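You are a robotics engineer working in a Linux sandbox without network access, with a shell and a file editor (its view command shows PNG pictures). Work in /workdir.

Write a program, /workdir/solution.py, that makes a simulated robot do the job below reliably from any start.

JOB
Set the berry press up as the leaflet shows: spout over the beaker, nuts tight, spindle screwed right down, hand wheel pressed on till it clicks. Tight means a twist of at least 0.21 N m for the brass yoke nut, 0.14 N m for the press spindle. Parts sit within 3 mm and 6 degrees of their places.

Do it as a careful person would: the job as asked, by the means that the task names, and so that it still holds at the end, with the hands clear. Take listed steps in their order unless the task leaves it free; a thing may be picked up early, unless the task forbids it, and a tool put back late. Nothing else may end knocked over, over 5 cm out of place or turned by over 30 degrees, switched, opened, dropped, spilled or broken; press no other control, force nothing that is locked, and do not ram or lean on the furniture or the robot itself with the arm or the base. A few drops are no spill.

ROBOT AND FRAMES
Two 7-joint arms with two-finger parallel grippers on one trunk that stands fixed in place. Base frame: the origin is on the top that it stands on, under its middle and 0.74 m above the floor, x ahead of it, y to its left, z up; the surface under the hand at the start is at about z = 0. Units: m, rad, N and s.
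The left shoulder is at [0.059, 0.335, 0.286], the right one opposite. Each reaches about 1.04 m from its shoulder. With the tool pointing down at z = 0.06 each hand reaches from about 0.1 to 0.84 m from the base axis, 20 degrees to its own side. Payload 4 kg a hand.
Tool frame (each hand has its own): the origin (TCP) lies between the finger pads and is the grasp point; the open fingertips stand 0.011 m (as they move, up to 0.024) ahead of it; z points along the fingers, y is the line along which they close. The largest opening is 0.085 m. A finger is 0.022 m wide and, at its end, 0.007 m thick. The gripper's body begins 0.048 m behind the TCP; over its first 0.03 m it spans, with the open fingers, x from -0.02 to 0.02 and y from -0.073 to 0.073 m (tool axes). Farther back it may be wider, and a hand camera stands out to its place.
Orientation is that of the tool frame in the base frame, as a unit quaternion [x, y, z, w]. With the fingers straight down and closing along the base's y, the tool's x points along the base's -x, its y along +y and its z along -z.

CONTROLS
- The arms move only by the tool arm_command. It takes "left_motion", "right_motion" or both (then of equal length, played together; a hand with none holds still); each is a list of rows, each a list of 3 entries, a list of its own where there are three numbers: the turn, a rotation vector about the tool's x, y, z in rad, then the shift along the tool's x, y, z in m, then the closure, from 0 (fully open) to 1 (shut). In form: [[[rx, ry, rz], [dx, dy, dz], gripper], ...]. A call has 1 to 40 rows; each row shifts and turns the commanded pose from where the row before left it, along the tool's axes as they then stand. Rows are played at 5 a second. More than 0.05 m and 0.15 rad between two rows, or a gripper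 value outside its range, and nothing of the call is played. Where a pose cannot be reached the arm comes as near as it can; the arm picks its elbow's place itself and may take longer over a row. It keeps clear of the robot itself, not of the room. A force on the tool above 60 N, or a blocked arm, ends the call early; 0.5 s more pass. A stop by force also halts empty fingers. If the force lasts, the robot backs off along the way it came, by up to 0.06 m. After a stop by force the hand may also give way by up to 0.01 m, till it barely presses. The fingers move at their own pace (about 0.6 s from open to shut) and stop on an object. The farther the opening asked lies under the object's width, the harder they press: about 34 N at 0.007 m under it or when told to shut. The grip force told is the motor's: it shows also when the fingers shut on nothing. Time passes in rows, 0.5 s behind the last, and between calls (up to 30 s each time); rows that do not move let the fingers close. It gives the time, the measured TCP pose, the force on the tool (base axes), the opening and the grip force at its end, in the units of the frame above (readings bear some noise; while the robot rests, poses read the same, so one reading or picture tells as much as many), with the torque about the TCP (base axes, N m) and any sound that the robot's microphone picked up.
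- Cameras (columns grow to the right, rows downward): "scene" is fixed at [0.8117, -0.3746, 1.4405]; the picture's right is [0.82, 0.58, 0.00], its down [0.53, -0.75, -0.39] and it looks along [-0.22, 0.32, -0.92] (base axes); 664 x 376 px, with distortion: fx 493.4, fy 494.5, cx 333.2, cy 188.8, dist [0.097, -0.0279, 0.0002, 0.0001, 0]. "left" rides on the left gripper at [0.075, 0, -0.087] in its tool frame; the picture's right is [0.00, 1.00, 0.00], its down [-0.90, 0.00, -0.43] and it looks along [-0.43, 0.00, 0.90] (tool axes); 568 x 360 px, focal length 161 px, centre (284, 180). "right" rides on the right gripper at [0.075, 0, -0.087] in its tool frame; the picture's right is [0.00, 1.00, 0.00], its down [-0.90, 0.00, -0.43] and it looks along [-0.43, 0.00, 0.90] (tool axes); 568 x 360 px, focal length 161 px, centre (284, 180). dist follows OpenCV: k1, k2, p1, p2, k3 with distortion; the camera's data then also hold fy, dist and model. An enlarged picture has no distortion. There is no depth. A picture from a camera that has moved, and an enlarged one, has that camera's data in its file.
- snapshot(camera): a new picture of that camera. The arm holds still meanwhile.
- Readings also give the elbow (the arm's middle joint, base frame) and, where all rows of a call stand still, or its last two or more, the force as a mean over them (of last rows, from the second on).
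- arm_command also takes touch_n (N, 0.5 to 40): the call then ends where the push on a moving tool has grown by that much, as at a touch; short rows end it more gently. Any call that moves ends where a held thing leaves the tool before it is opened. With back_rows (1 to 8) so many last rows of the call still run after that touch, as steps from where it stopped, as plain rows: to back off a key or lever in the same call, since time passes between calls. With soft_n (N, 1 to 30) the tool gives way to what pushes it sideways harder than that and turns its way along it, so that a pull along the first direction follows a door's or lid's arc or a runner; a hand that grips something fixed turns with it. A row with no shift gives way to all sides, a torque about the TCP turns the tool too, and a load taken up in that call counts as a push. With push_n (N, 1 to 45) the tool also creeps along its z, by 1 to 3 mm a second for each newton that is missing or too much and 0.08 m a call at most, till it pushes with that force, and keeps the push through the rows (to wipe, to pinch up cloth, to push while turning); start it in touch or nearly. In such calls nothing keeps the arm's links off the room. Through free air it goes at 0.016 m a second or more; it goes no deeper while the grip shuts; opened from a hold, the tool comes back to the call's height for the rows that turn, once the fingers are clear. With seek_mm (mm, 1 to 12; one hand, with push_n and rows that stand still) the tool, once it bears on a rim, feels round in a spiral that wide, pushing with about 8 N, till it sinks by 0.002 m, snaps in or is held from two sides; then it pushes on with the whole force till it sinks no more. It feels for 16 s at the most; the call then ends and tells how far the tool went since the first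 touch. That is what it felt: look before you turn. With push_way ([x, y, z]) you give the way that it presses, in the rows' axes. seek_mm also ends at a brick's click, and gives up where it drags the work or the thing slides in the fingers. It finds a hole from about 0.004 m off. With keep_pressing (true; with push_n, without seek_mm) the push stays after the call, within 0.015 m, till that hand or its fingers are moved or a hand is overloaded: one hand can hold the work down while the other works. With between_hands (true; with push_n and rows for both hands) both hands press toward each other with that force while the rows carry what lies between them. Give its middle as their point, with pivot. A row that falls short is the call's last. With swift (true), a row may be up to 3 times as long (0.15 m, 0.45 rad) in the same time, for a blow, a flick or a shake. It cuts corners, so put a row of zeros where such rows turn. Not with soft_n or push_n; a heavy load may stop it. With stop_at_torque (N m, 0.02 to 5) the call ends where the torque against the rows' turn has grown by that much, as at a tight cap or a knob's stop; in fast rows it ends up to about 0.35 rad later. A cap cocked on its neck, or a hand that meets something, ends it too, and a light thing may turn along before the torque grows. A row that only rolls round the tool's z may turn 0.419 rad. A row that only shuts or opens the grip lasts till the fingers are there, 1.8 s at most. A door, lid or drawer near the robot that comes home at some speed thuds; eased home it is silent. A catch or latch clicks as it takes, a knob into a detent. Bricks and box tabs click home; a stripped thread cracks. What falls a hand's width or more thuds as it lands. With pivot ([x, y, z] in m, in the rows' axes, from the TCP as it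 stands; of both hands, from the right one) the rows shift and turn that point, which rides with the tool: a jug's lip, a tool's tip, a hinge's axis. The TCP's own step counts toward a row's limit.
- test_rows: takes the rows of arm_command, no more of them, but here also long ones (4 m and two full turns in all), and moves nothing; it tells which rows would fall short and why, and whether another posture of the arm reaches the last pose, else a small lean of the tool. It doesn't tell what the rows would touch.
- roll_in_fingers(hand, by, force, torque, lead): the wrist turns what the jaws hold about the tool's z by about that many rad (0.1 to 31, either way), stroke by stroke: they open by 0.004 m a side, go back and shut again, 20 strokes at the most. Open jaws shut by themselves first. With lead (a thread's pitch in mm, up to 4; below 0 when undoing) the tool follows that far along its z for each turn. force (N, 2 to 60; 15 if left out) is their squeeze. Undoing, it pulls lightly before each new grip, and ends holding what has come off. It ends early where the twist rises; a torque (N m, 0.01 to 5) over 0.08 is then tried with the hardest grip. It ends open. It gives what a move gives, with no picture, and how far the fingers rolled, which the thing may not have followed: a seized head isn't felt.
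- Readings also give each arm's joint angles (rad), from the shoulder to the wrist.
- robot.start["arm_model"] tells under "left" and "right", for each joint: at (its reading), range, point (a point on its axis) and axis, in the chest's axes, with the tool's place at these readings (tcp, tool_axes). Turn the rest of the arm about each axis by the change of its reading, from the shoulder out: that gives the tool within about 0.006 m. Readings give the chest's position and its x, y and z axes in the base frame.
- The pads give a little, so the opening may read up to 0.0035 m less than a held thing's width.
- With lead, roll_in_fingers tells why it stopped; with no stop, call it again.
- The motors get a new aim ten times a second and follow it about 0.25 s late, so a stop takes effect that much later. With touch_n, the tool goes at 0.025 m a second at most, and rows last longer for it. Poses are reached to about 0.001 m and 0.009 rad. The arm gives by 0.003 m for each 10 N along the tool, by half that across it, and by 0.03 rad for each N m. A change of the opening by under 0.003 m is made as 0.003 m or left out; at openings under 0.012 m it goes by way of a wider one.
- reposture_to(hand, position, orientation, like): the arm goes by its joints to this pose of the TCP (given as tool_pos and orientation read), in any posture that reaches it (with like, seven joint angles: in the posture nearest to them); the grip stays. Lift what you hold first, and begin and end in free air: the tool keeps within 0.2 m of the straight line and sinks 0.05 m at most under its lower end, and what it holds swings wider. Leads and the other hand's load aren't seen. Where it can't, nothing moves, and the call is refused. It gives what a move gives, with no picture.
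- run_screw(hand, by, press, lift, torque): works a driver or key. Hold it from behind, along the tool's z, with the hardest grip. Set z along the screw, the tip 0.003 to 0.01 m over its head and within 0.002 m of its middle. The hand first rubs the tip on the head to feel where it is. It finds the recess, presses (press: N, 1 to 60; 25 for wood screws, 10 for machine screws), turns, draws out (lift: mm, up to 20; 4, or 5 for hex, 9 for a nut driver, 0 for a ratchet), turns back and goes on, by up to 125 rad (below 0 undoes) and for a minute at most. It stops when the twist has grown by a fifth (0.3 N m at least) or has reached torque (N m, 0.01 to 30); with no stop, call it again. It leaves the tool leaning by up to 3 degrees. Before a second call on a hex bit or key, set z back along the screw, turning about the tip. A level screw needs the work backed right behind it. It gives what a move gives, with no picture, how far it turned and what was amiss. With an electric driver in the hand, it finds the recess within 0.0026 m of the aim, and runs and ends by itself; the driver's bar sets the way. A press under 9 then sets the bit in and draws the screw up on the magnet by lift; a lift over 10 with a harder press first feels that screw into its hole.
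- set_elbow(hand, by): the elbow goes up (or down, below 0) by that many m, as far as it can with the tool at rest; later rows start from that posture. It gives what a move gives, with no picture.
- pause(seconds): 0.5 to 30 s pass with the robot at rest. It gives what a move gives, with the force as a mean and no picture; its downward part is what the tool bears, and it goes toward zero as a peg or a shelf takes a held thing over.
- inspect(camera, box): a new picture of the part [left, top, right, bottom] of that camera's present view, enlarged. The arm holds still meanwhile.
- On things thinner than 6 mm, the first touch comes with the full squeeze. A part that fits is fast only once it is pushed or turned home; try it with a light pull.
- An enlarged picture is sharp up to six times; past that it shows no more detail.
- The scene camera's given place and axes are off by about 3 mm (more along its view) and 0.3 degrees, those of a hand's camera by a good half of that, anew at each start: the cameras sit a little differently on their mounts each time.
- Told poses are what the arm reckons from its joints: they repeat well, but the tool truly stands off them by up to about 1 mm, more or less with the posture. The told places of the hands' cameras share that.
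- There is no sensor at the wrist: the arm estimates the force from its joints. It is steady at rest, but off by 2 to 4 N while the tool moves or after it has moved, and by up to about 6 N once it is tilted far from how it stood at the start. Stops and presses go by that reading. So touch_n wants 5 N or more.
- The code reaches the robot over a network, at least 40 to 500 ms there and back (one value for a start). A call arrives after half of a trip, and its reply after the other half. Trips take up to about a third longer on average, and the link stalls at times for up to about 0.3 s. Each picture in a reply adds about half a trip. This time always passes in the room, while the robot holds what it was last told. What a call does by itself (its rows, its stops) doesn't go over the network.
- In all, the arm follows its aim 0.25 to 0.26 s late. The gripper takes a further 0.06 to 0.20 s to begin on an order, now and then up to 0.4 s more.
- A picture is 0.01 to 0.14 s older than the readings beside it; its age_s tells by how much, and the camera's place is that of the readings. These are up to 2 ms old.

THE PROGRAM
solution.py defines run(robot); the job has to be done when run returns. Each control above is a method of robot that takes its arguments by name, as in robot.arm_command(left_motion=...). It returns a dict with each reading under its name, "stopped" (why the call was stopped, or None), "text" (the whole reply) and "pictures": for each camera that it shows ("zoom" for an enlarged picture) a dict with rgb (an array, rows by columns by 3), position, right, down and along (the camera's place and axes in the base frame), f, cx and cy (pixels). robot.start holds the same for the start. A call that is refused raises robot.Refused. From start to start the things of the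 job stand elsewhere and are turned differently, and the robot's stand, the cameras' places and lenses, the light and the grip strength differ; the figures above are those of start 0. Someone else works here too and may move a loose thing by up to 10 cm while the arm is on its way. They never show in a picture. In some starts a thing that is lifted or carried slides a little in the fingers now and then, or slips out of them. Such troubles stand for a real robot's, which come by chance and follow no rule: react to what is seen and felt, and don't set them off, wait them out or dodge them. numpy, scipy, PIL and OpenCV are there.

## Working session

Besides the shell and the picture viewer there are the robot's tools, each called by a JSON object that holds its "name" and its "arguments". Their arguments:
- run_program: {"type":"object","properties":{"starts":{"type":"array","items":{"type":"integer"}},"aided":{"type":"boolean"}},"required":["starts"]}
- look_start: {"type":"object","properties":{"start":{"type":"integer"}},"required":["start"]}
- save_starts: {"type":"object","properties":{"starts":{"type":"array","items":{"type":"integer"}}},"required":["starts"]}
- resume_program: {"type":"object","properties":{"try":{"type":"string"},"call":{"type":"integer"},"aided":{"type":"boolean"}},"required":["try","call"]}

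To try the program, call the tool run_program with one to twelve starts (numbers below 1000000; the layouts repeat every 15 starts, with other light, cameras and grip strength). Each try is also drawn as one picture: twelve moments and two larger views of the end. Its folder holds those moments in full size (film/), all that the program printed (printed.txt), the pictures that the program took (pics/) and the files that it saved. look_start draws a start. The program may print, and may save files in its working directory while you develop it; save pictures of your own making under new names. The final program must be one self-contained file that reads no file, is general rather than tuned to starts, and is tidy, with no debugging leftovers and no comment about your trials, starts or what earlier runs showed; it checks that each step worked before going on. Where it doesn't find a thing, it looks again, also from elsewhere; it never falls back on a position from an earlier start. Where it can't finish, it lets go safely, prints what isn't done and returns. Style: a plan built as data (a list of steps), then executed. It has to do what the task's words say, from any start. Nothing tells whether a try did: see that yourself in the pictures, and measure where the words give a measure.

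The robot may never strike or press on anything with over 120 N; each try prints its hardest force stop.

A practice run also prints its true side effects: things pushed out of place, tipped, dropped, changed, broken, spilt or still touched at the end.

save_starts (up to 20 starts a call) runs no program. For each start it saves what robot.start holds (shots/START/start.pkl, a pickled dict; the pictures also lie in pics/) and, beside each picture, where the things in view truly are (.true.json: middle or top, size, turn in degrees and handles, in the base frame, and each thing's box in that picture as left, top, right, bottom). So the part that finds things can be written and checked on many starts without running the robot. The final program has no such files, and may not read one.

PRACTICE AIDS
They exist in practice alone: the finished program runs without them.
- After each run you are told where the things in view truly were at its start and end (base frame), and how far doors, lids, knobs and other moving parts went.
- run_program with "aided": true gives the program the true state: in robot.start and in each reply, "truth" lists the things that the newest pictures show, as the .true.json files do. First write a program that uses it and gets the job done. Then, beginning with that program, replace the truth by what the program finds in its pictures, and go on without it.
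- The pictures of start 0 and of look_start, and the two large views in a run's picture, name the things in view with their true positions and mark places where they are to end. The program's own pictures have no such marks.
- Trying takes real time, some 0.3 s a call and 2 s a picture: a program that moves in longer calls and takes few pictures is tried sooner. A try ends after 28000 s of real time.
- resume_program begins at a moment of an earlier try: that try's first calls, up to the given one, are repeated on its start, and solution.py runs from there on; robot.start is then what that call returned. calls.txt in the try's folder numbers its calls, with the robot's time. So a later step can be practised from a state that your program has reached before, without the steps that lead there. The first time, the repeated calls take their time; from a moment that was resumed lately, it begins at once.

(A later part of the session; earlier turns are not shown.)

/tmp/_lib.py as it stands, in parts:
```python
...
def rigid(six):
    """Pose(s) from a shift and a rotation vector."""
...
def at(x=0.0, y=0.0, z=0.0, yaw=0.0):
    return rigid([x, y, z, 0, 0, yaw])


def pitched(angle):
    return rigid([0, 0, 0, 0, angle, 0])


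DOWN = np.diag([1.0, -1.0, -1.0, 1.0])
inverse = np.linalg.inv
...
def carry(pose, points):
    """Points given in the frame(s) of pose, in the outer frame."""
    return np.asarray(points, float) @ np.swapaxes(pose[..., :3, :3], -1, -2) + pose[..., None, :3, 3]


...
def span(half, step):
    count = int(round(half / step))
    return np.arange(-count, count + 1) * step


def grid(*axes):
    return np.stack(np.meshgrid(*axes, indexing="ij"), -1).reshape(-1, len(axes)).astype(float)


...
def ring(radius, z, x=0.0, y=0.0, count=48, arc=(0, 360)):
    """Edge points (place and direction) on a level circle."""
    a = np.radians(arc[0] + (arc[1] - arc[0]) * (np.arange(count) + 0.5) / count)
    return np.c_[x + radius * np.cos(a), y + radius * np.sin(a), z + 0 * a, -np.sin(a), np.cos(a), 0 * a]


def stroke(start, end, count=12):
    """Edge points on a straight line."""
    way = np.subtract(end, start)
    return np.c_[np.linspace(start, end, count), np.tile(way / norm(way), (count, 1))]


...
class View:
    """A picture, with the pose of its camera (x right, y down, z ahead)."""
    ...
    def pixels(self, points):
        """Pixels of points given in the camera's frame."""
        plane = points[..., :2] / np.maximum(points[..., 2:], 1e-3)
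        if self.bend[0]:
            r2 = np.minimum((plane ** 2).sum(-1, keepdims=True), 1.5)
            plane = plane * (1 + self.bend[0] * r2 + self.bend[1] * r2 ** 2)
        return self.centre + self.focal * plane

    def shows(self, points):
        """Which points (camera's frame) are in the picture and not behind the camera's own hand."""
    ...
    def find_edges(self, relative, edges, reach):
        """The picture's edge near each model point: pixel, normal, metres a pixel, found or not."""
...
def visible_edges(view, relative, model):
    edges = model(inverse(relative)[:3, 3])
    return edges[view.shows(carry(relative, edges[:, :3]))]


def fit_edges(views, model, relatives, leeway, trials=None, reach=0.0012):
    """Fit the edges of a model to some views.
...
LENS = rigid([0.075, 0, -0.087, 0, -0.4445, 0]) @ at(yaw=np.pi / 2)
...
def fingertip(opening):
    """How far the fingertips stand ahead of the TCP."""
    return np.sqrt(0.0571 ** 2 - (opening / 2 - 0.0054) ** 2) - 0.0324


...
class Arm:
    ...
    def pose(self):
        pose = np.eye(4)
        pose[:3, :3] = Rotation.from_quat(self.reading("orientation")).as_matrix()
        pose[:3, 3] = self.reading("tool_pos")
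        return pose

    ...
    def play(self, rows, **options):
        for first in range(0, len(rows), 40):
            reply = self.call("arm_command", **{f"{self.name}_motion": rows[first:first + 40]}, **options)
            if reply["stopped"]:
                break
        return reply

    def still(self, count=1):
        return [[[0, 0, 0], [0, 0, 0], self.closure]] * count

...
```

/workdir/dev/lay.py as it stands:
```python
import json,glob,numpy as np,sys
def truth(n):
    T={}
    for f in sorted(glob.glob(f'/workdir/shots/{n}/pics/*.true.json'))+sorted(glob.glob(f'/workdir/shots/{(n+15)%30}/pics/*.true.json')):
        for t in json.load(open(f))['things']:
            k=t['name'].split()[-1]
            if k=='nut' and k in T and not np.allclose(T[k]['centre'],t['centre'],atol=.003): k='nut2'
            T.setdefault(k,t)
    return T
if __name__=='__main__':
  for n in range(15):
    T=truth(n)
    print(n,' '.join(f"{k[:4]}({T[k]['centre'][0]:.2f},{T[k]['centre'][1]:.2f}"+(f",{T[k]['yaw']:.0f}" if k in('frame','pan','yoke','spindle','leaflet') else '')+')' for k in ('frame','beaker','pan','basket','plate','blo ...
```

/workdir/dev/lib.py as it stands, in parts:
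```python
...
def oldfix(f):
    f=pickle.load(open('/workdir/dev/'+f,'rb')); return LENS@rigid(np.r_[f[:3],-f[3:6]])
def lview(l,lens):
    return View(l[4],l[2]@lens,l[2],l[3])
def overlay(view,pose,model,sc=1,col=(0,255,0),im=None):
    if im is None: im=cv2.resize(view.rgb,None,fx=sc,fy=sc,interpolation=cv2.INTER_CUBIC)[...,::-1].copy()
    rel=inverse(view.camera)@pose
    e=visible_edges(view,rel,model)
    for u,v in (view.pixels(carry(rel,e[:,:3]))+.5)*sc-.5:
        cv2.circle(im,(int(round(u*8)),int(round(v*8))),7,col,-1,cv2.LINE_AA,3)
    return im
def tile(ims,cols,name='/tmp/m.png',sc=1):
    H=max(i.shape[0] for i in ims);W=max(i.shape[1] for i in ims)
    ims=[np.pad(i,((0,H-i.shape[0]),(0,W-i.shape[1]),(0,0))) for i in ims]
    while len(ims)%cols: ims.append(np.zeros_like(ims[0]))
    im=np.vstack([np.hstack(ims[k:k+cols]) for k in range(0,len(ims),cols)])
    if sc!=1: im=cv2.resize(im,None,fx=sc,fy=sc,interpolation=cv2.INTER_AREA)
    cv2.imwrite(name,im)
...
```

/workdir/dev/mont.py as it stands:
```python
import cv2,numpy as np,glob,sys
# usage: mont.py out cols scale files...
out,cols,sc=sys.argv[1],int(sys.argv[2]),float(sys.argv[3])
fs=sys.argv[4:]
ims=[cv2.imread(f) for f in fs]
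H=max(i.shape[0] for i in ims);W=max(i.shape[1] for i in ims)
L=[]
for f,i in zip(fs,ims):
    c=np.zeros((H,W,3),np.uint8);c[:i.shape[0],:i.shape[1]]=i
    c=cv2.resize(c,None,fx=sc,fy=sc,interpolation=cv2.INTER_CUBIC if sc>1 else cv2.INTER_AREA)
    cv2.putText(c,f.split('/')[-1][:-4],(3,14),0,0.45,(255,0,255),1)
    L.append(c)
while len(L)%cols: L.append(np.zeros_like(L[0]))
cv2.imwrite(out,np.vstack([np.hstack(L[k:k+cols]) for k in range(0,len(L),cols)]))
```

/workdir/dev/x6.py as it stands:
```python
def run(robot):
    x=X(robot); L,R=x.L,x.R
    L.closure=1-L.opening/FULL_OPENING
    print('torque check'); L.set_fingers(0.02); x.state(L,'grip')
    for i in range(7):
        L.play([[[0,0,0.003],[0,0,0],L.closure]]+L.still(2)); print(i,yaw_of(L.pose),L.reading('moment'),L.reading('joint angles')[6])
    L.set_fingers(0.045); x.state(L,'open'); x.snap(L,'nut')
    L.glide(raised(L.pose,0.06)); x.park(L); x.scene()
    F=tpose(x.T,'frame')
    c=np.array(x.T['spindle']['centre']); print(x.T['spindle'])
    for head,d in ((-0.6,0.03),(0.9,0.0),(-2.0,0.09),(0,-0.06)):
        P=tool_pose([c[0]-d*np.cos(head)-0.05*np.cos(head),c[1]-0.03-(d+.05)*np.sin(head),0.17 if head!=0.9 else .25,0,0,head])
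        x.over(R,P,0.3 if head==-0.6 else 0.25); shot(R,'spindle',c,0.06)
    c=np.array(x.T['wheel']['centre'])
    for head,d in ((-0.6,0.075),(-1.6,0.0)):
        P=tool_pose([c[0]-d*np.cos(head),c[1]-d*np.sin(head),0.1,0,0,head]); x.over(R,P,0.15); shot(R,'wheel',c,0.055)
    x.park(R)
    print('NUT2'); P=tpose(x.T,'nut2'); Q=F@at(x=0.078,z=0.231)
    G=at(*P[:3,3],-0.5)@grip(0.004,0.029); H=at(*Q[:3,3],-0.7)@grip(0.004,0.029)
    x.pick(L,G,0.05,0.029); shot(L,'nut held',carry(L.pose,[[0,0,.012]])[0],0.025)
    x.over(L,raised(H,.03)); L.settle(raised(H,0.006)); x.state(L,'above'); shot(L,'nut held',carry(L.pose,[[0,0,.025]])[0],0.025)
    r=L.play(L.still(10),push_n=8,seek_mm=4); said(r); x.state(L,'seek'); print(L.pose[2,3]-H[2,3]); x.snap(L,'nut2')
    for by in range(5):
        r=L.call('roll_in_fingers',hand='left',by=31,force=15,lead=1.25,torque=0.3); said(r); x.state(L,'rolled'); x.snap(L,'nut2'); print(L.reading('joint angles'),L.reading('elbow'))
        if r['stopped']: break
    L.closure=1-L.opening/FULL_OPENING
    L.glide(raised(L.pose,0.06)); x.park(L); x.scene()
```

View /tmp/m.png

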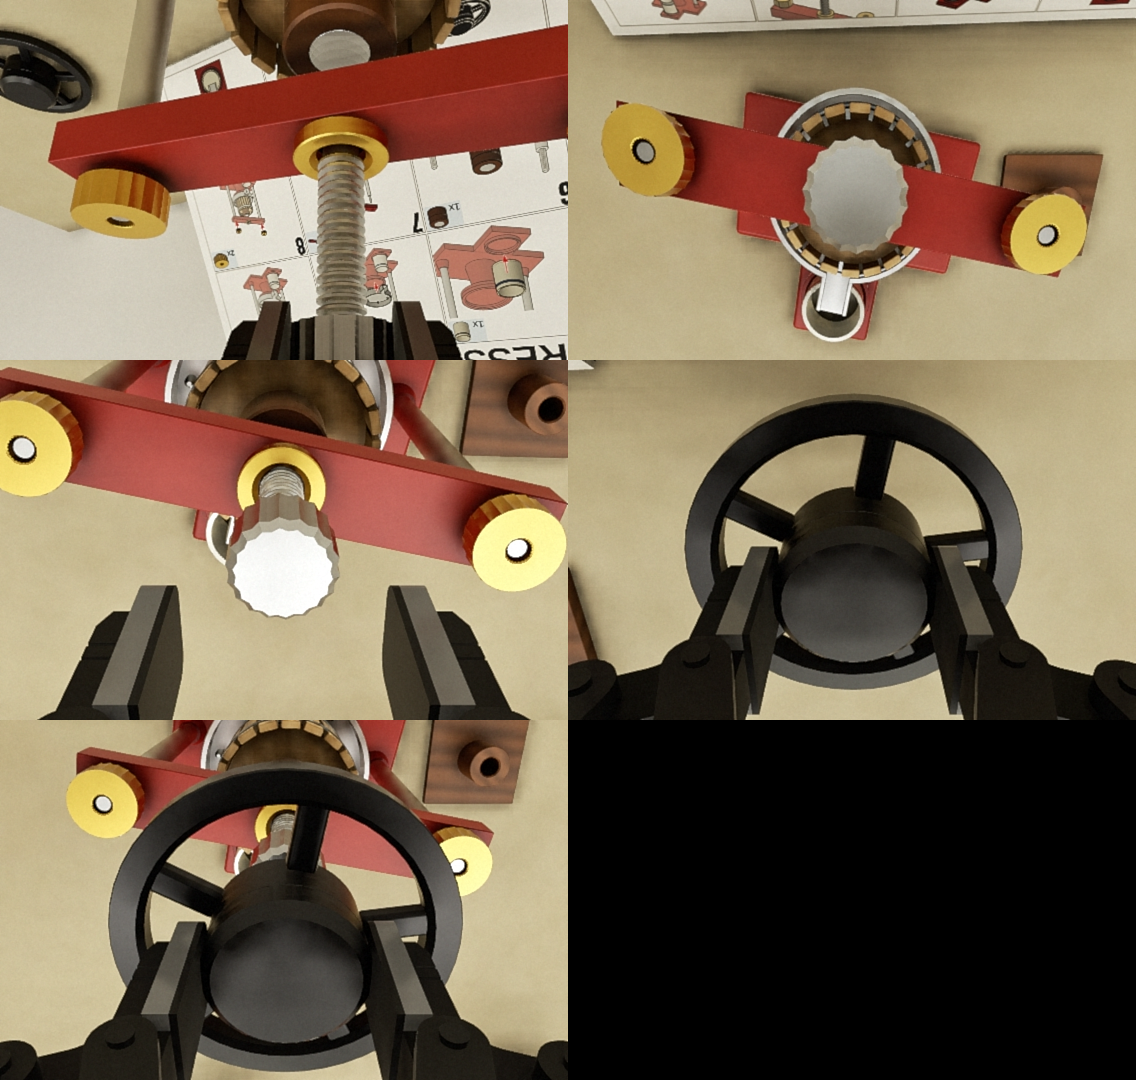

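```bash
cd /workdir
python3 dev/mont.py /tmp/m.png 3 0.62 $(for n in 2 12 9 21; do echo shots/$n/pics/000_scene.png shots/$n/pics/000_left.png shots/$n/pics/000_right.png; done)
```

```text
(no output)
```

View /tmp/m.png

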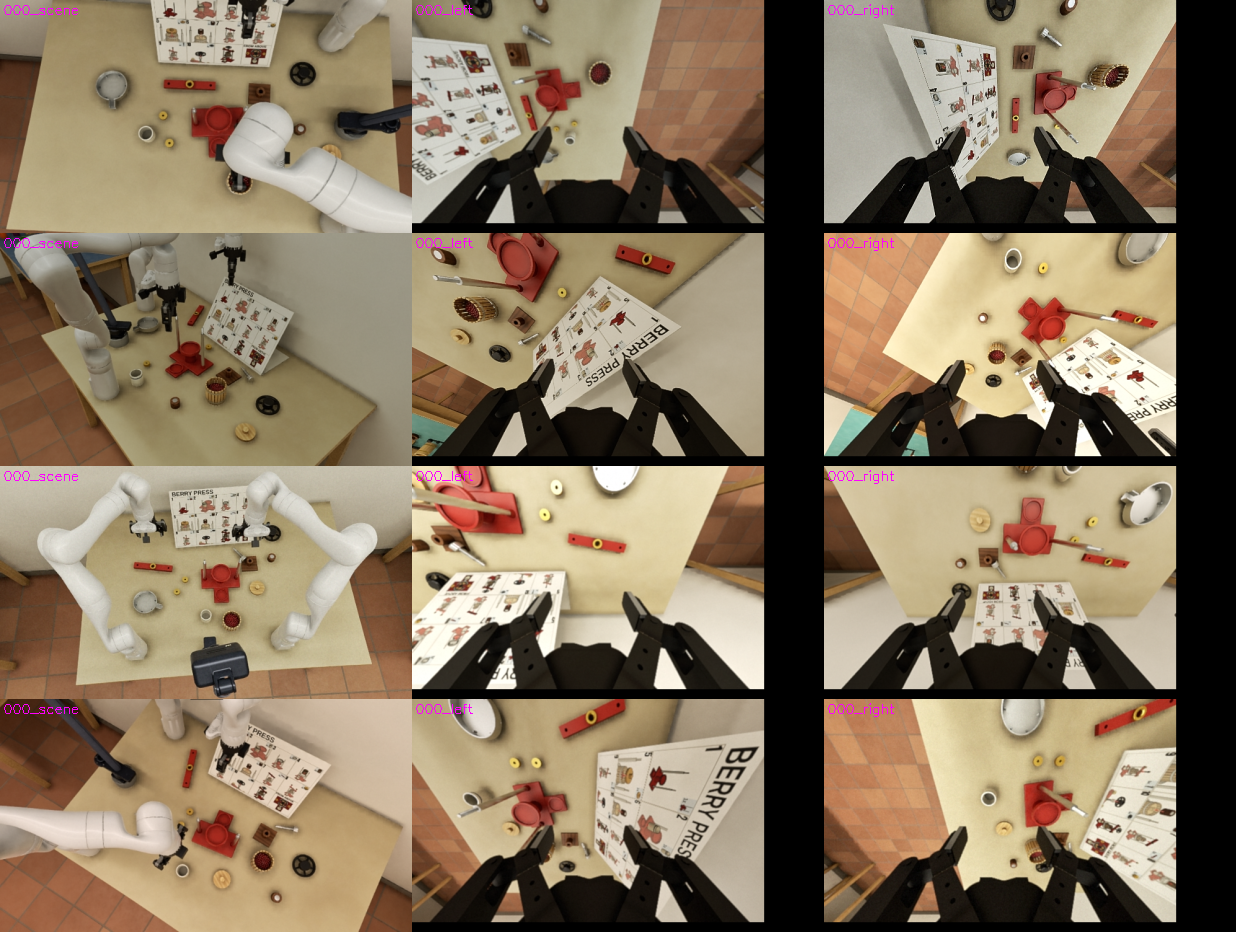

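```bash
cd /workdir; cat >> dev/lib.py <<'E'
sys.path.insert(0,'/workdir/dev')
from lay import truth as truth_of
def start_of(n): return pickle.load(open(f'/workdir/shots/{n}/start.pkl','rb'))
def tool_of(st,h):
    P=np.eye(4); P[:3,:3]=Rotation.from_quat(st[h+'_orientation']).as_matrix(); P[:3,3]=st[h+'_tool_pos']; return P
def tpose(T,k):
    t=T[k]; P=at(t['centre'][0],t['centre'][1],0,np.radians(t['yaw']))
    return P@at(y={'frame':0.035,'pan':0.0135}.get(k,0))
E
cat > /tmp/t.py <<'E'
exec(open('/workdir/dev/lib.py').read())
ims=[]
for n,h,lens in ((4,'right',oldfix('fix4b.pkl')),(4,'left',oldfix('fix4l.pkl'))):
    st=start_of(n); P=tool_of(st,h); v=View(st['pictures'][h],P@lens); w=st[h+'_opening']; print(w,fingertip(w),np.array(st['arm_model'][h]['tool_axes']),P[:3,:3].T)
    t=fingertip(w)
    def model(eye):
        E=[]
        for s in (1,-1):
            a,b=s*w/2,s*(w/2+.0075)
            E+=[stroke([.011,a,t],[.011,b,t],4),stroke([.011,a,t],[-.011,a,t],6),stroke([.011,b,t],[.011,b,t-.019],6),stroke([-.011,a,t],[-.011,a,t-.037],8),stroke([.011,a,t],[.011,a,t-.037],8)]
        return np.vstack(E)
    im=overlay(v,P,model,6); ims.append(im[6*185:6*280,6*180:6*390])
tile(ims,1)
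E
python3 /tmp/t.py
```

```text
0.0851 0.010962281997145863 [[-1.      0.0005 -0.0011]
 [ 0.0005  1.      0.0002]
 [ 0.0011  0.0002 -1.    ]] [[-1.     0.    -0.002]
 [ 0.     1.     0.   ]
 [ 0.002  0.    -1.   ]]
0.0851 0.010962281997145863 [[-1.     -0.0036  0.0003]
 [-0.0036  1.      0.    ]
 [-0.0003  0.     -1.    ]] [[-1.    -0.004 -0.   ]
 [-0.004  1.     0.   ]
 [ 0.     0.    -1.   ]]
```

View /tmp/m.png

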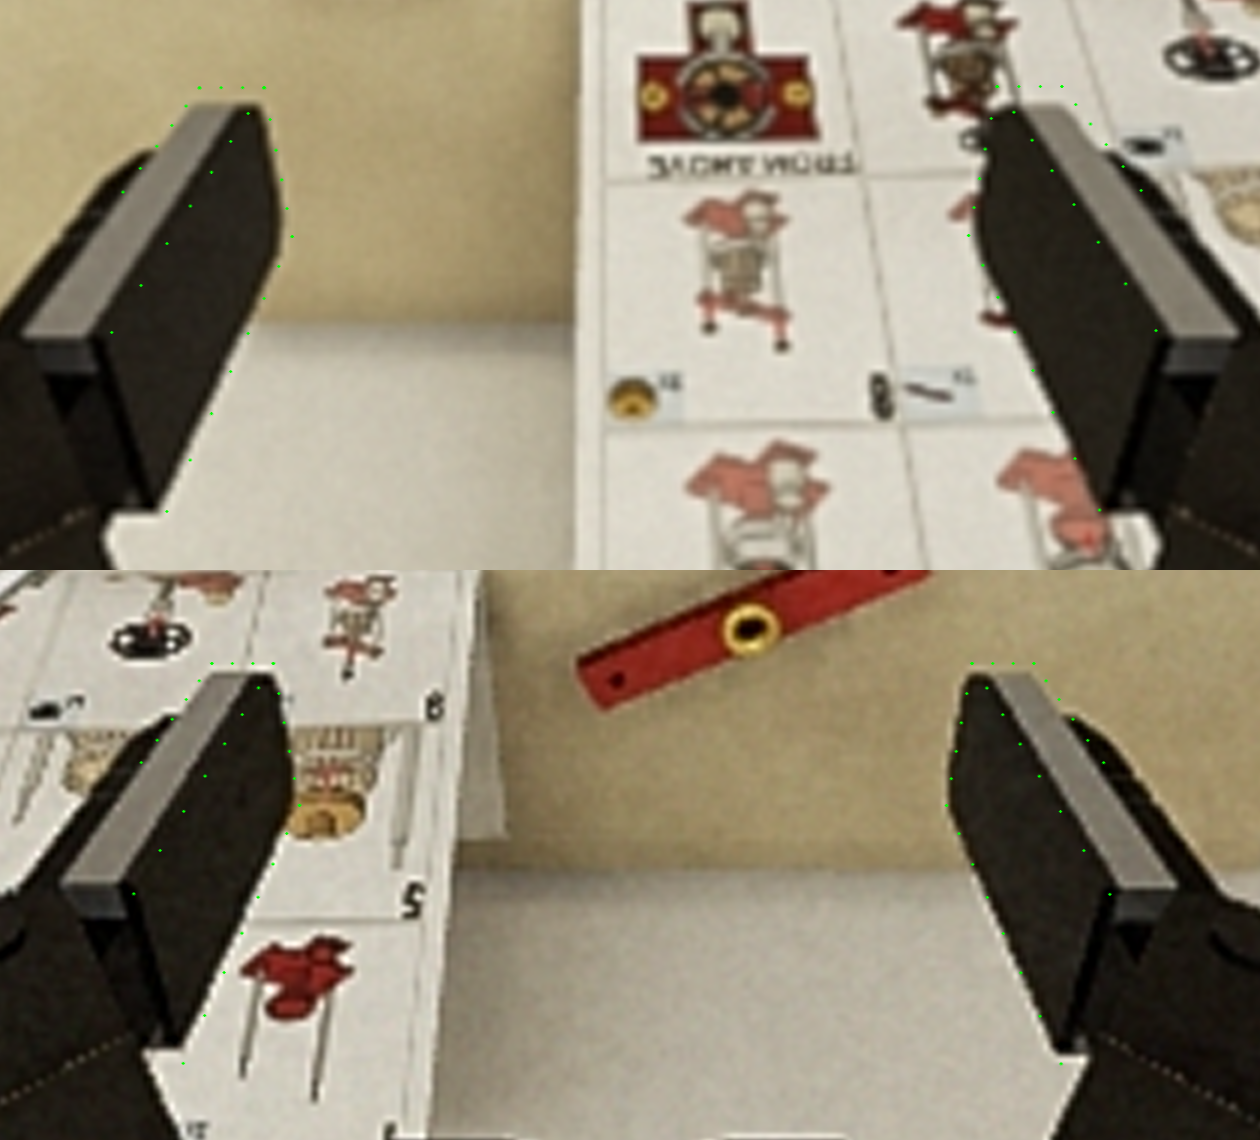

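```bash
cd /workdir; cat > /tmp/t.py <<'E'
exec(open('/workdir/dev/lib.py').read())
Vs=[]
for n in range(30):
    st=start_of(n)
    for h in ('left','right'): Vs.append((n,h,View(st['pictures'][h],LENS)))
def make(g):
    xf,zt,zb,yi,yo,ys,xb=g
    E=[]
    for s in (1,-1):
        E+=[stroke([xf,s*(yi+.001),zt],[xf,s*(yo-.001),zt],6),stroke([xf,s*(yi+.001),zb],[xf,s*(yo-.001),zb],6),
            stroke([xf,s*yi,zt-.002],[xf,s*yi,zb+.002],12),stroke([xf,s*yo,zt-.002],[xf,s*yo,zb+.002],12),
            stroke([xb,s*ys,zt-.004],[xb,s*ys,zb+.003],10),stroke([xf-.004,s*ys,zt],[xb+.003,s*ys,zt],4)]
    return np.vstack(E)
g=np.array([.011,.0085,-.029,.0443,.0505,.0428,-.011])
T=grid(*[span(.006,.001)]*3); T=np.c_[T,0*T]
X=[None]*60
for it in range(4):
    E=make(g); model=lambda eye:E; S=[]; G=[]
    for i,(n,h,v) in enumerate(Vs):
        x0=np.zeros(6) if X[i] is None else X[i]
        x,s=fit_edges([v],model,lambda x:[inverse(LENS@rigid(x+x0))],[.003]*3+[0]*3,T if it==0 else None,reach=.001)
        X[i]=x+x0; S.append(s)
    # shape step
    A=[];b=[]
    for i,(n,h,v) in enumerate(Vs):
        rel=inverse(LENS@rigid(X[i])); sp,nr,sc,ok=v.find_edges(rel,E,.001)
        f=lambda g,x:((v.pixels(carry(inverse(LENS@rigid(x)),make(g)[:,:3]))-sp)*nr).sum(1)*sc
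        r=f(g,X[i]); w=ok/np.sqrt(1+(r/2e-4)**2)
        J=np.array([(f(g+1e-5*e,X[i])-r)/1e-5 for e in np.eye(7)]).T*w[:,None]
        K=np.array([(f(g,X[i]+1e-5*e)-r)/1e-5 for e in np.eye(6)[:3]]).T*w[:,None]
        Pj=np.eye(len(r))-K@np.linalg.pinv(K); A.append(Pj@J); b.append(Pj@(r*w))
    A=np.vstack(A); b=np.concatenate(b); free=[2,3,4]
    g[free]-=np.linalg.lstsq(A[:,free],b,rcond=None)[0]
    XX=np.array(X)[:,:3]@LENS[:3,:3].T
    print(g,'support',np.min(S),np.mean(S),'mean',XX.mean(0),'sd',XX.std(0),'rms',np.sqrt((b**2).mean()))
print(XX[8:10]); print(oldfix('fix4l.pkl')[:3,3]-LENS[:3,3],oldfix('fix4b.pkl')[:3,3]-LENS[:3,3])
print(np.abs(XX).max(0))
ims=[overlay(Vs[i][2].__class__(start_of(Vs[i][0])['pictures'][Vs[i][1]],LENS@rigid(X[i])),np.eye(4),model,5)[5*185:5*280,5*180:5*390] for i in (9,int(np.argmin(S)))]
tile(ims,1)
E
python3 /tmp/t.py
```

```text
[ 0.011   0.0085 -0.0288  0.044   0.0499  0.0428 -0.011 ] support 0.55 0.6691666666666667 mean [ 0.0002  0.     -0.0018] sd [0.0014 0.0012 0.0021] rms 0.00012918749346101444
[ 0.011   0.0085 -0.0287  0.0439  0.0495  0.0428 -0.011 ] support 0.65 0.8076666666666666 mean [-0.      0.     -0.0015] sd [0.0014 0.0012 0.0021] rms 0.00012152341592929737
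[ 0.011   0.0085 -0.0287  0.0438  0.0493  0.0428 -0.011 ] support 0.73 0.8509999999999999 mean [-0.0003  0.     -0.0012] sd [0.0015 0.0012 0.0021] rms 0.00010851741043566164
[ 0.011   0.0085 -0.0288  0.0438  0.0493  0.0428 -0.011 ] support 0.75 0.8548333333333333 mean [-0.0004  0.     -0.0011] sd [0.0014 0.0012 0.0022] rms 0.00010510234817611288
[[-0.0002  0.0005 -0.0016]
 [-0.0038 -0.0005  0.0007]]
[-0.      0.0004 -0.002 ] [-0.0036 -0.0007  0.0024]
[0.0052 0.0033 0.0054]
```

View /tmp/m.png

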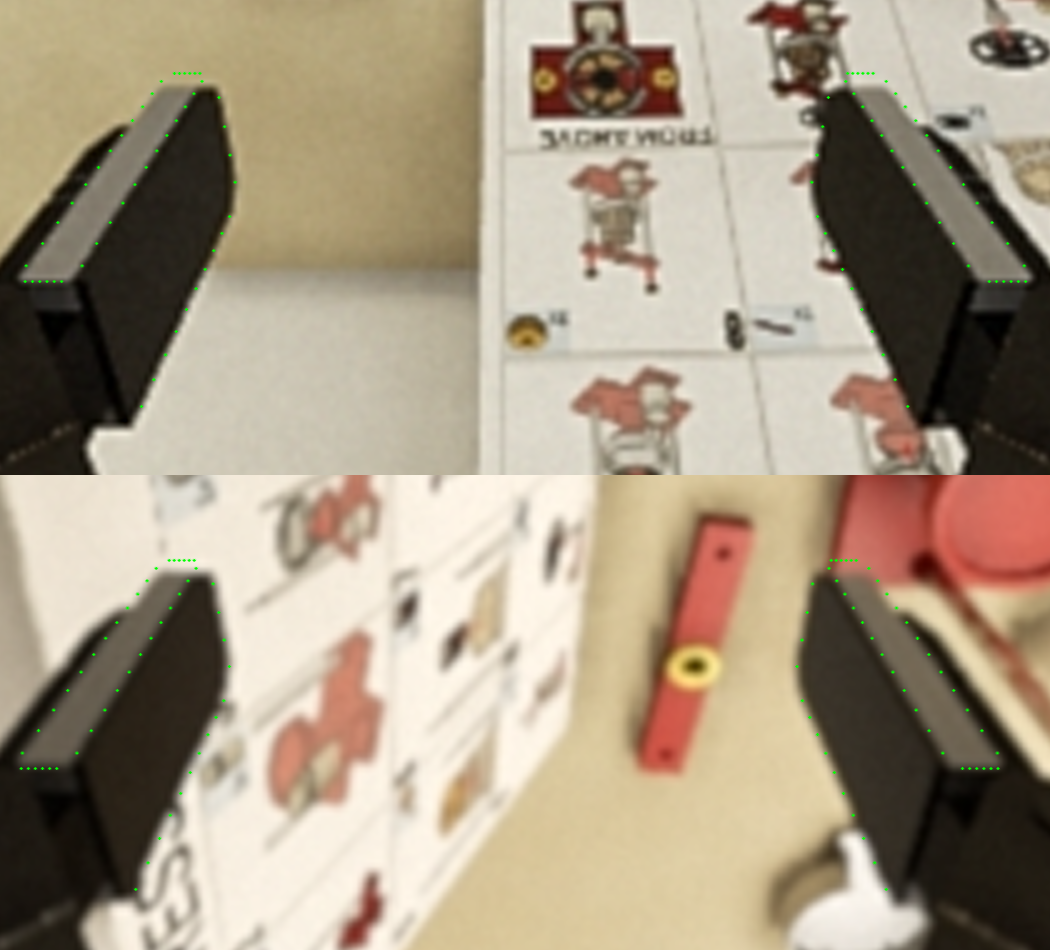

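```bash
cd /workdir; python3 - <<'E'
s=open('/tmp/t.py').read()
s=s.replace("g=np.array([.011,.0085,-.029,.0443,.0505,.0428,-.011])","g=np.array([.0113,.0065,-.0277,.0438,.0493,.0428,-.0107])").replace("free=[2,3,4]","free=[1,2,3,4]").replace("range(4):","range(7):")
s=s.replace("    print(g,","    m=XX.mean(0); g[[0,6]]-=m[0]; g[[1,2]]-=m[2]; X=[x-np.r_[m@LENS[:3,:3],0,0,0] for x in X]\n    print(g*1000,")
open('/tmp/t.py','w').write(s)
E
python3 /tmp/t.py
```

```text
[   11.4007 11355.6647 11322.3073    43.7479    49.2017    42.8      -10.5993] support 0.82 0.8996666666666665 mean [-0.0001  0.     -0.0007] sd [0.0014 0.0012 0.0018] rms 0.00010886669033157849
[       2.527  13056984.7075 13056952.5282       42.9097       46.4893       42.8         -19.473 ] support 0.0 0.31 mean [ 0.0089 -0.0015 -0.0061] sd [0.0795 0.0703 0.0358] rms 6.409065244336753e-05
[   -6213.0573 23522351.3218 23523096.9273      -38.8612      -21.9275       42.8       -6235.0573] support 0.0 0.18000000000000002 mean [6.2156 6.1844 0.2398] sd [38.8073 39.3181  0.6897] rms 3.9994328083570914e-05
[  -12604.5316 71145721.2929 71148359.4643       59.1344        2.2698       42.8      -12626.5316] support 0.0 0.21800000000000003 mean [6.3915 5.3411 0.3953] sd [78.4135 99.1341  1.654 ] rms 4.206761597415689e-05
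[  -29215.8587 69830042.7104 69825729.0376       43.5875        1.9534       42.8      -29237.8587] support 0.0 0.20533333333333334 mean [ 16.6113 -29.2787   1.1692] sd [187.6195 281.6558   4.6318] rms 3.476021955589855e-05
[  -34982.536  71924327.8309 71905798.7829       24.4626        1.6026       42.8      -35004.536 ] support 0.0 0.20800000000000002 mean [  5.7667 -12.4999   0.0324] sd [187.0805 283.1438   4.9122] rms 3.194383608629579e-05
[  -32761.3842 72182011.7899 72164846.7204       23.3392        1.5235       42.8      -32783.3842] support 0.0 0.20933333333333334 mean [-2.2212 -3.3148  0.0629] sd [195.548  291.615    5.0852] rms 3.0890151486927905e-05
[[-34.8525  30.1894  -1.832 ]
 [-34.9973  30.2541  -1.828 ]]
[-0.      0.0004 -0.002 ] [-0.0036 -0.0007  0.0024]
[ 731.3952 1542.9277   31.8593]
```

```bash
cd /workdir; python3 - <<'E'
s=open('/tmp/t.py').read()
s=s.replace("g=np.array([.0113,.0065,-.0277,.0438,.0493,.0428,-.0107])","g=np.array([.0113,.0058,-.0275,.0436,.0490,.0426,-.0107])").replace("free=[1,2,3,4]","free=[1,3,4]")
open('/tmp/t.py','w').write(s)
E
python3 /tmp/t.py
```

```text
[ 11.7927   6.1941 -27.1541  43.5218  48.9295  42.6    -10.2073] support 0.82 0.9024999999999999 mean [-0.0005  0.     -0.0003] sd [0.0014 0.0012 0.0018] rms 0.00010282912559445647
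[ 11.8721   6.1087 -27.2585  43.488   48.8974  42.6    -10.1279] support 0.83 0.9069999999999998 mean [-0.0001  0.      0.0001] sd [0.0014 0.0012 0.0018] rms 0.00010088197165937115
[ 11.907    6.066  -27.3037  43.4737  48.8831  42.6    -10.093 ] support 0.82 0.9059999999999999 mean [-0.  0.  0.] sd [0.0014 0.0012 0.0018] rms 0.00010060462409961961
[ 11.9225   6.0492 -27.3221  43.4673  48.8766  42.6    -10.0775] support 0.83 0.9054999999999999 mean [-0.  0.  0.] sd [0.0014 0.0012 0.0018] rms 0.00010050911862346905
[ 11.9298   6.0388 -27.3306  43.4641  48.8732  42.6    -10.0702] support 0.83 0.9059999999999998 mean [-0.  0.  0.] sd [0.0014 0.0012 0.0018] rms 0.00010051888748389245
[ 11.9336   6.0346 -27.3355  43.4631  48.872   42.6    -10.0664] support 0.83 0.9061666666666667 mean [-0.  0.  0.] sd [0.0014 0.0012 0.0018] rms 0.00010047366942831068
[ 11.9348   6.033  -27.3373  43.4625  48.8718  42.6    -10.0652] support 0.82 0.9061666666666667 mean [-0.  0.  0.] sd [0.0014 0.0012 0.0018] rms 0.00010036107036736695
[[ 0.0003  0.0005 -0.0033]
 [-0.0034 -0.0005  0.0026]]
[-0.      0.0004 -0.002 ] [-0.0036 -0.0007  0.0024]
[0.0048 0.0033 0.0054]
```

View /tmp/m.png

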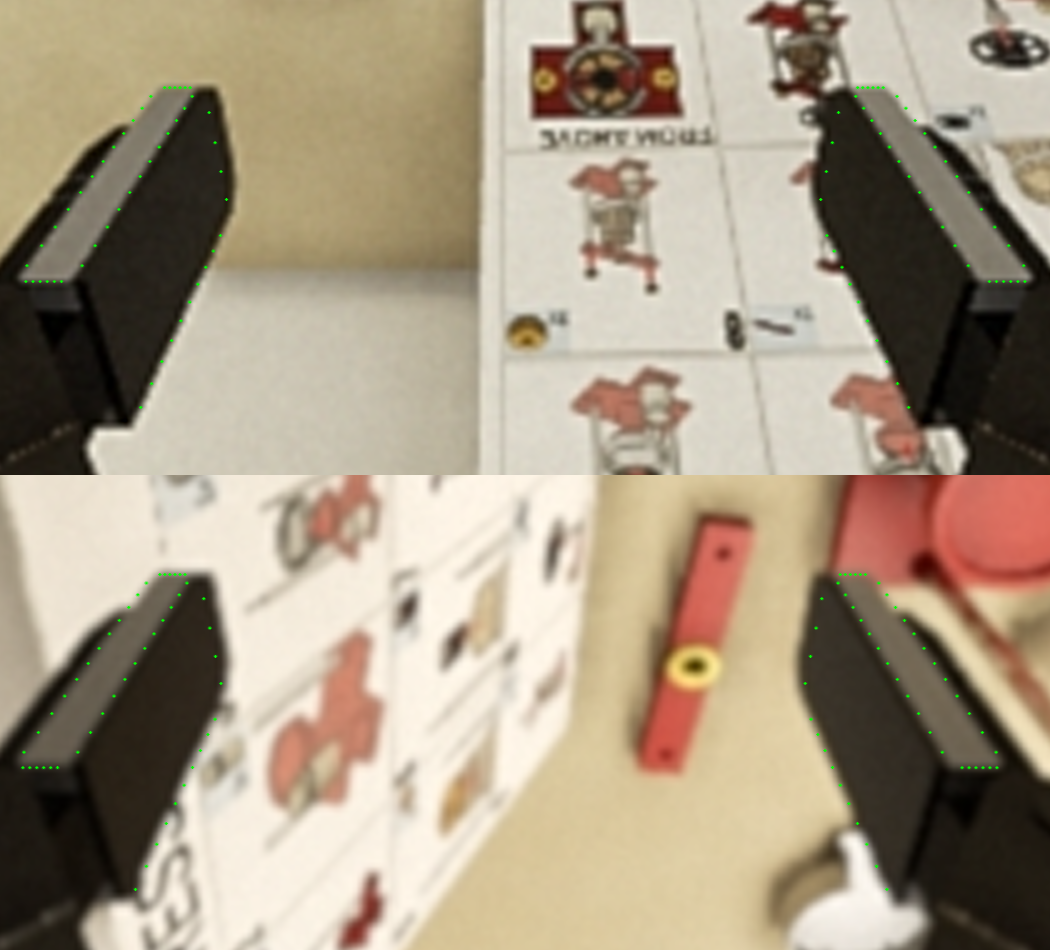

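```bash
cd /workdir
cat > /tmp/t.py <<'E'
exec(open('/workdir/dev/lib.py').read())
import matplotlib; matplotlib.use('Agg'); import matplotlib.pyplot as plt
E
python3 /tmp/t.py; cat > /tmp/t.py <<'E'
exec(open('/workdir/dev/lib.py').read())
ims=[]
for n in (2,21,9,12):
    st=start_of(n); v=View(st['pictures']['scene'])
    im=v.rgb[...,::-1].copy()
    for z in np.arange(0,1.0,.1):
        p=v.pixels(carry(inverse(v.camera),ring(.03,z)[:,:3]))
        cv2.polylines(im,[np.int32(p)],True,(0,255,0),1); cv2.putText(im,'%.1f'%z,tuple(np.int32(p[0])),0,.35,(0,0,255),1)
    ims.append(im)
tile(ims,2)
E
python3 /tmp/t.py
```

```text
Traceback (most recent call last):
  File "/tmp/t.py", line 2, in <module>
    import matplotlib; matplotlib.use('Agg'); import matplotlib.pyplot as plt
    ^^^^^^^^^^^^^^^^^
ModuleNotFoundError: No module named 'matplotlib'
```

View /tmp/m.png

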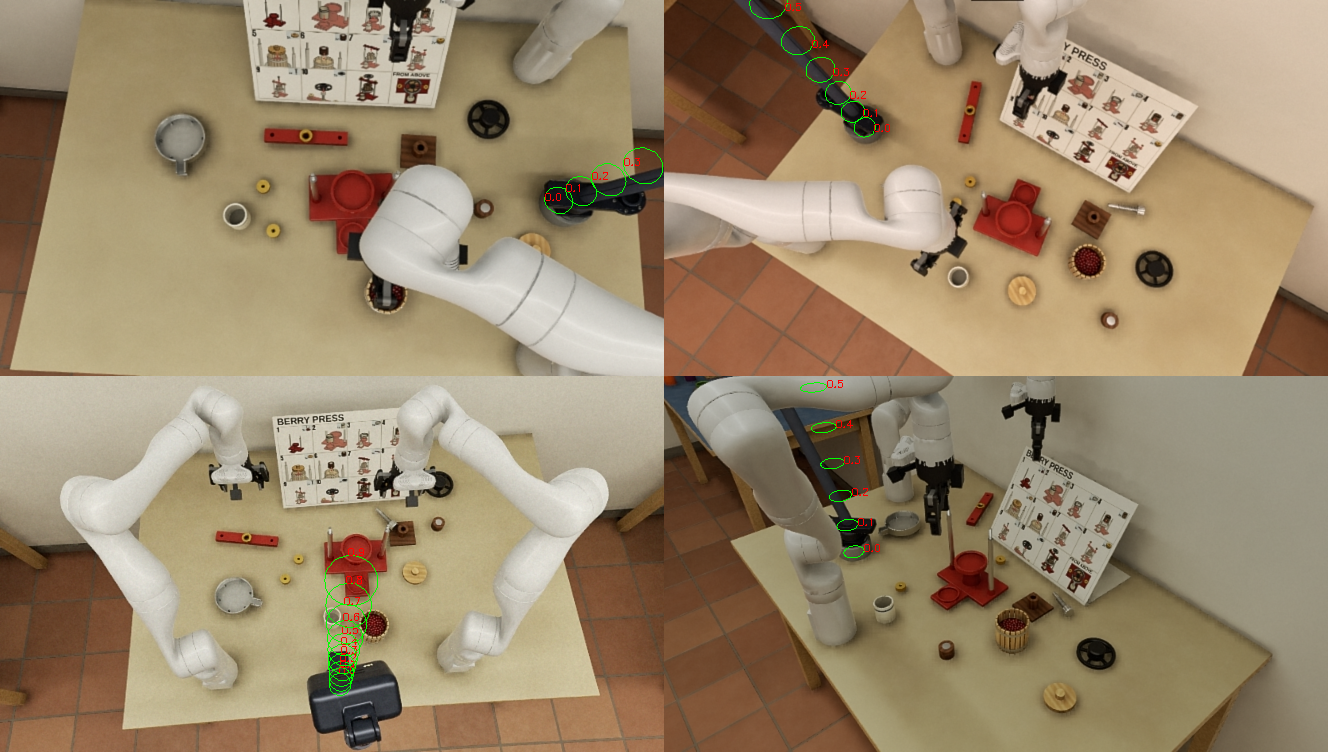

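```bash
cd /workdir; cat >> dev/lib.py <<'E'
def old_views(tag):
    L=pickle.load(open('/workdir/runs/005_start4/log.pkl','rb')); out=[]
    for l in L:
        if l[0]==tag:
            P=np.eye(4); P[:3,3]=l[2][0]; P[:3,:3]=l[2][1]
            out.append(View(l[3],P@oldfix('fix4b.pkl' if l[1][0]=='r' else 'fix4l.pkl'),P,.085))
    return out
def refine(views,make,g0,pose,names=None,reach=.001,yaw=False):
    """make(g)->model; per-view xy offsets with prior"""
    g=np.array(g0,float); n=len(g); x=np.zeros(n+3+2*len(views)); x[:n]=g
    def rel(x,i): return inverse(views[i].camera)@pose@at(x[n]+x[n+3+2*i],x[n+1]+x[n+4+2*i],0,x[n+2])
    for w in (2,1.5,1,.7,.5):
        F=[];M=[]
        for i,v in enumerate(views):
            eye=inverse(rel(x,i))[:3,3]; e=make(x[:n])(eye); m=v.shows(carry(rel(x,i),e[:,:3])); M.append((eye,m)); F.append(v.find_edges(rel(x,i),e[m],reach*w))
        res=lambda x:np.concatenate([((v.pixels(carry(rel(x,i),make(x[:n])(M[i][0])[M[i][1],:3]))-F[i][0])*F[i][1]).sum(1)*F[i][2] for i,v in enumerate(views)])
        ok=np.concatenate([f[3] for f in F])
        for it in range(3):
            r=res(x); W=ok/(1+(r/(reach*w/4))**2)/(1.5e-4**2)/8
            J=np.array([(res(x+1e-5*e)-r)/1e-5 for e in np.eye(len(x))]).T
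            st=np.r_[[.002]*n,.003,.003,.03 if yaw else 1e-6,[.0003]*(2*len(views))]**-2; x0=np.r_[g0,np.zeros(len(x)-n)]
            x-=np.linalg.solve(J.T*W@J+np.diag(st),J.T*W@r+st*(x-x0))
    print('g',np.round(x[:n]*1000,2),'pose',x[n:n+3],'support',(ok&(abs(r)<3e-4)).mean().round(2))
    return x[:n],pose@at(x[n],x[n+1],0,x[n+2])
E
cat > /tmp/t.py <<'E'
exec(open('/workdir/dev/lib.py').read())
T=truth_of(4); ims=[]
def rings(g): return lambda eye:np.vstack([ring(r,z) for r,z in np.reshape(g,(-1,2))])
V=old_views('frame'); print('frame'); g,P=refine(V,rings,[.046,.087,.040,.087,.031,.022,.028,.022],tpose(T,'frame')); ims+=[overlay(V[i],P,rings(g)) for i in (0,4)]
V=old_views('wheel')+[lview(l,oldfix('fix4b.pkl')) for l in pickle.load(open('/workdir/runs/015_start4/log.pkl','rb'))[4:6]]; print('wheel'); g,P=refine(V,rings,[.046,.010,.039,.010,.021,.024,.018,.027],tpose(T,'wheel')); ims+=[overlay(V[i],P,rings(g)) for i in (0,3)]
V=old_views('pan'); print('pan')
def pan(g): return lambda eye:np.vstack([ring(g[0],g[2],arc=(-72,252)),ring(g[1],g[2],arc=(-72,252))]+[stroke([s*g[3],-.059,g[4]],[s*g[3],-.081,g[5]]) for s in (1,-1)])
g,P=refine(V[:16:2],pan,[.056,.053,.031,.0105,.022,.02],tpose(T,'pan'),yaw=True); ims+=[overlay(V[i],P,pan(g)) for i in (2,9)]
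tile(ims,2)
E
python3 /tmp/t.py
```

```text
frameTraceback (most recent call last):
  File "/tmp/t.py", line 4, in <module>
    V=old_views('frame'); print('frame'); g,P=refine(V,rings,[.046,.087,.040,.087,.031,.022,.028,.022],tpose(T,'frame')); ims+=[overlay(V[i],P,rings(g)) for i in (0,4)]
                                              ~~~~~~^^^^^^^^^^^^^^^^^^^^^^^^^^^^^^^^^^^^^^^^^^^^^^^^^^^^^^^^^^^^^^^^^^^^
  File "<string>", line 53, in refine
  File "/tmp/_lib.py", line 207, in find_edges
    steps = span(wide.max() + 3, 0.5)
                 ~~~~~~~~^^
    return umr_maximum(a, axis, None, out, keepdims, initial, where)
ValueError: zero-size array to reduction operation maximum which has no identity
```

View /tmp/m.png

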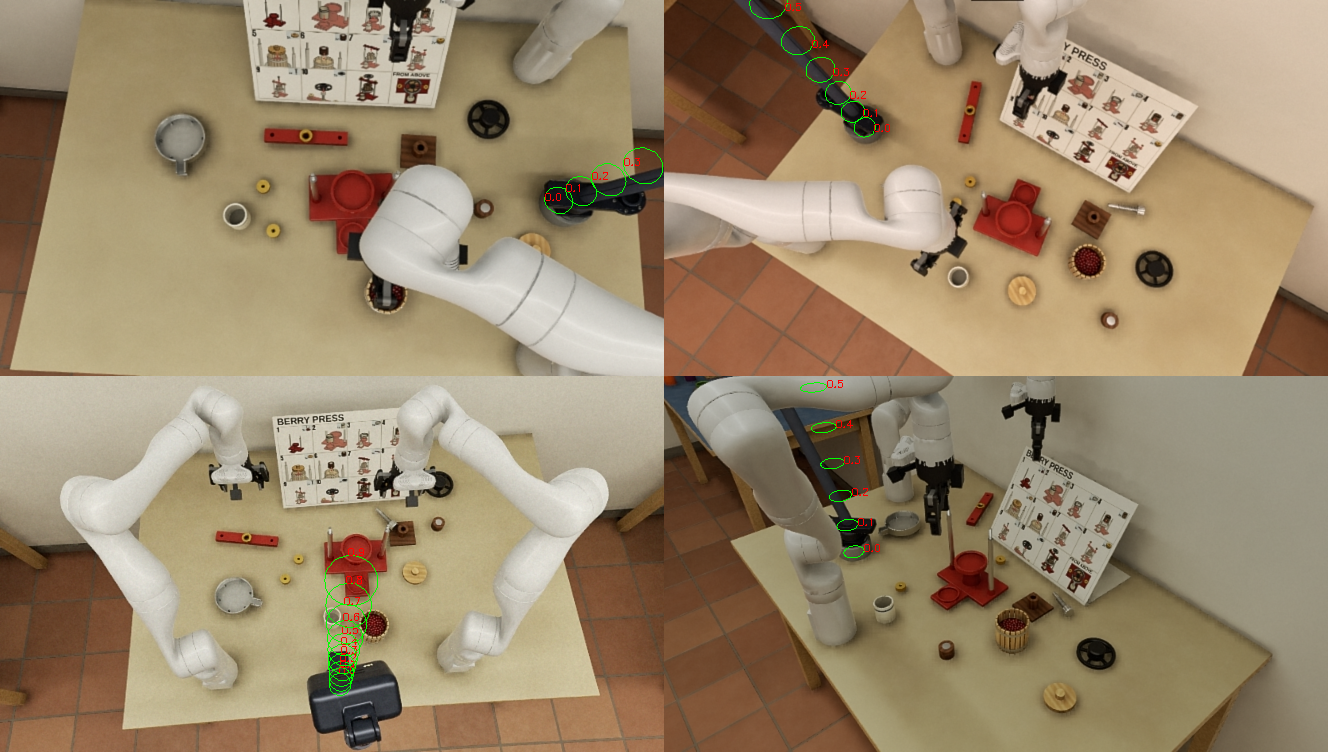

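```bash
cd /workdir; python3 - <<'E'
s=open('/tmp/t.py').read()
s=s.replace("V=old_views('frame'); print('frame'); g,P=refine(V,rings,[.046,.087,.040,.087,.031,.022,.028,.022],tpose(T,'frame')); ims+=[overlay(V[i],P,rings(g)) for i in (0,4)]",
"""def fr(g): return lambda eye:np.vstack([ring(g[0],g[2]),ring(g[1],g[2]),ring(g[3],g[5],y=g[6]),ring(g[4],g[5],y=g[6])]+[stroke([-.085,s*g[7],g[8]],[-.045,s*g[7],g[8]]) for s in (1,-1)]+[stroke([.085,s*g[7],g[8]],[.045,s*g[7],g[8]]) for s in (1,-1)]+[stroke([s*g[9],-.045,g[8]],[s*g[9],.045,g[8]]) for s in (1,-1)]+[stroke([s*g[10],-.06,g[8]],[s*g[10],-.12,g[8]]) for s in (1,-1)]+[stroke([-.03,g[11],g[8]],[.03,g[11],g[8]])])
P=tpose(T,'frame'); V=[v for v in old_views('frame') if len(visible_edges(v,inverse(v.camera)@P,rings([.046,.087])))>10]; print('frame',len(V)); g,P=refine(V,fr,[.046,.040,.087,.031,.028,.022,-.088,.055,.013,.095,.036,-.125],P,yaw=True); ims+=[overlay(V[i],P,fr(g)) for i in (0,-1)]""")
open('/tmp/t.py','w').write(s)
E
python3 /tmp/t.py
```

```text
frame 4
g [  45.36   40.24   86.99   30.65   27.8    22.53  -87.69   54.09   13.83   93.98   35.15 -123.8 ] pose [ 0.0005 -0.0001  0.0023] support 0.7
wheel
g [46.98  9.28 39.87  9.94 20.99 23.88 18.02 26.92] pose [ 0.0007  0.0003 -0.    ] support 0.97
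pan
g [55.41 52.47 30.15 10.78 23.07 20.04] pose [-0.      0.0004 -0.0031] support 0.92
```

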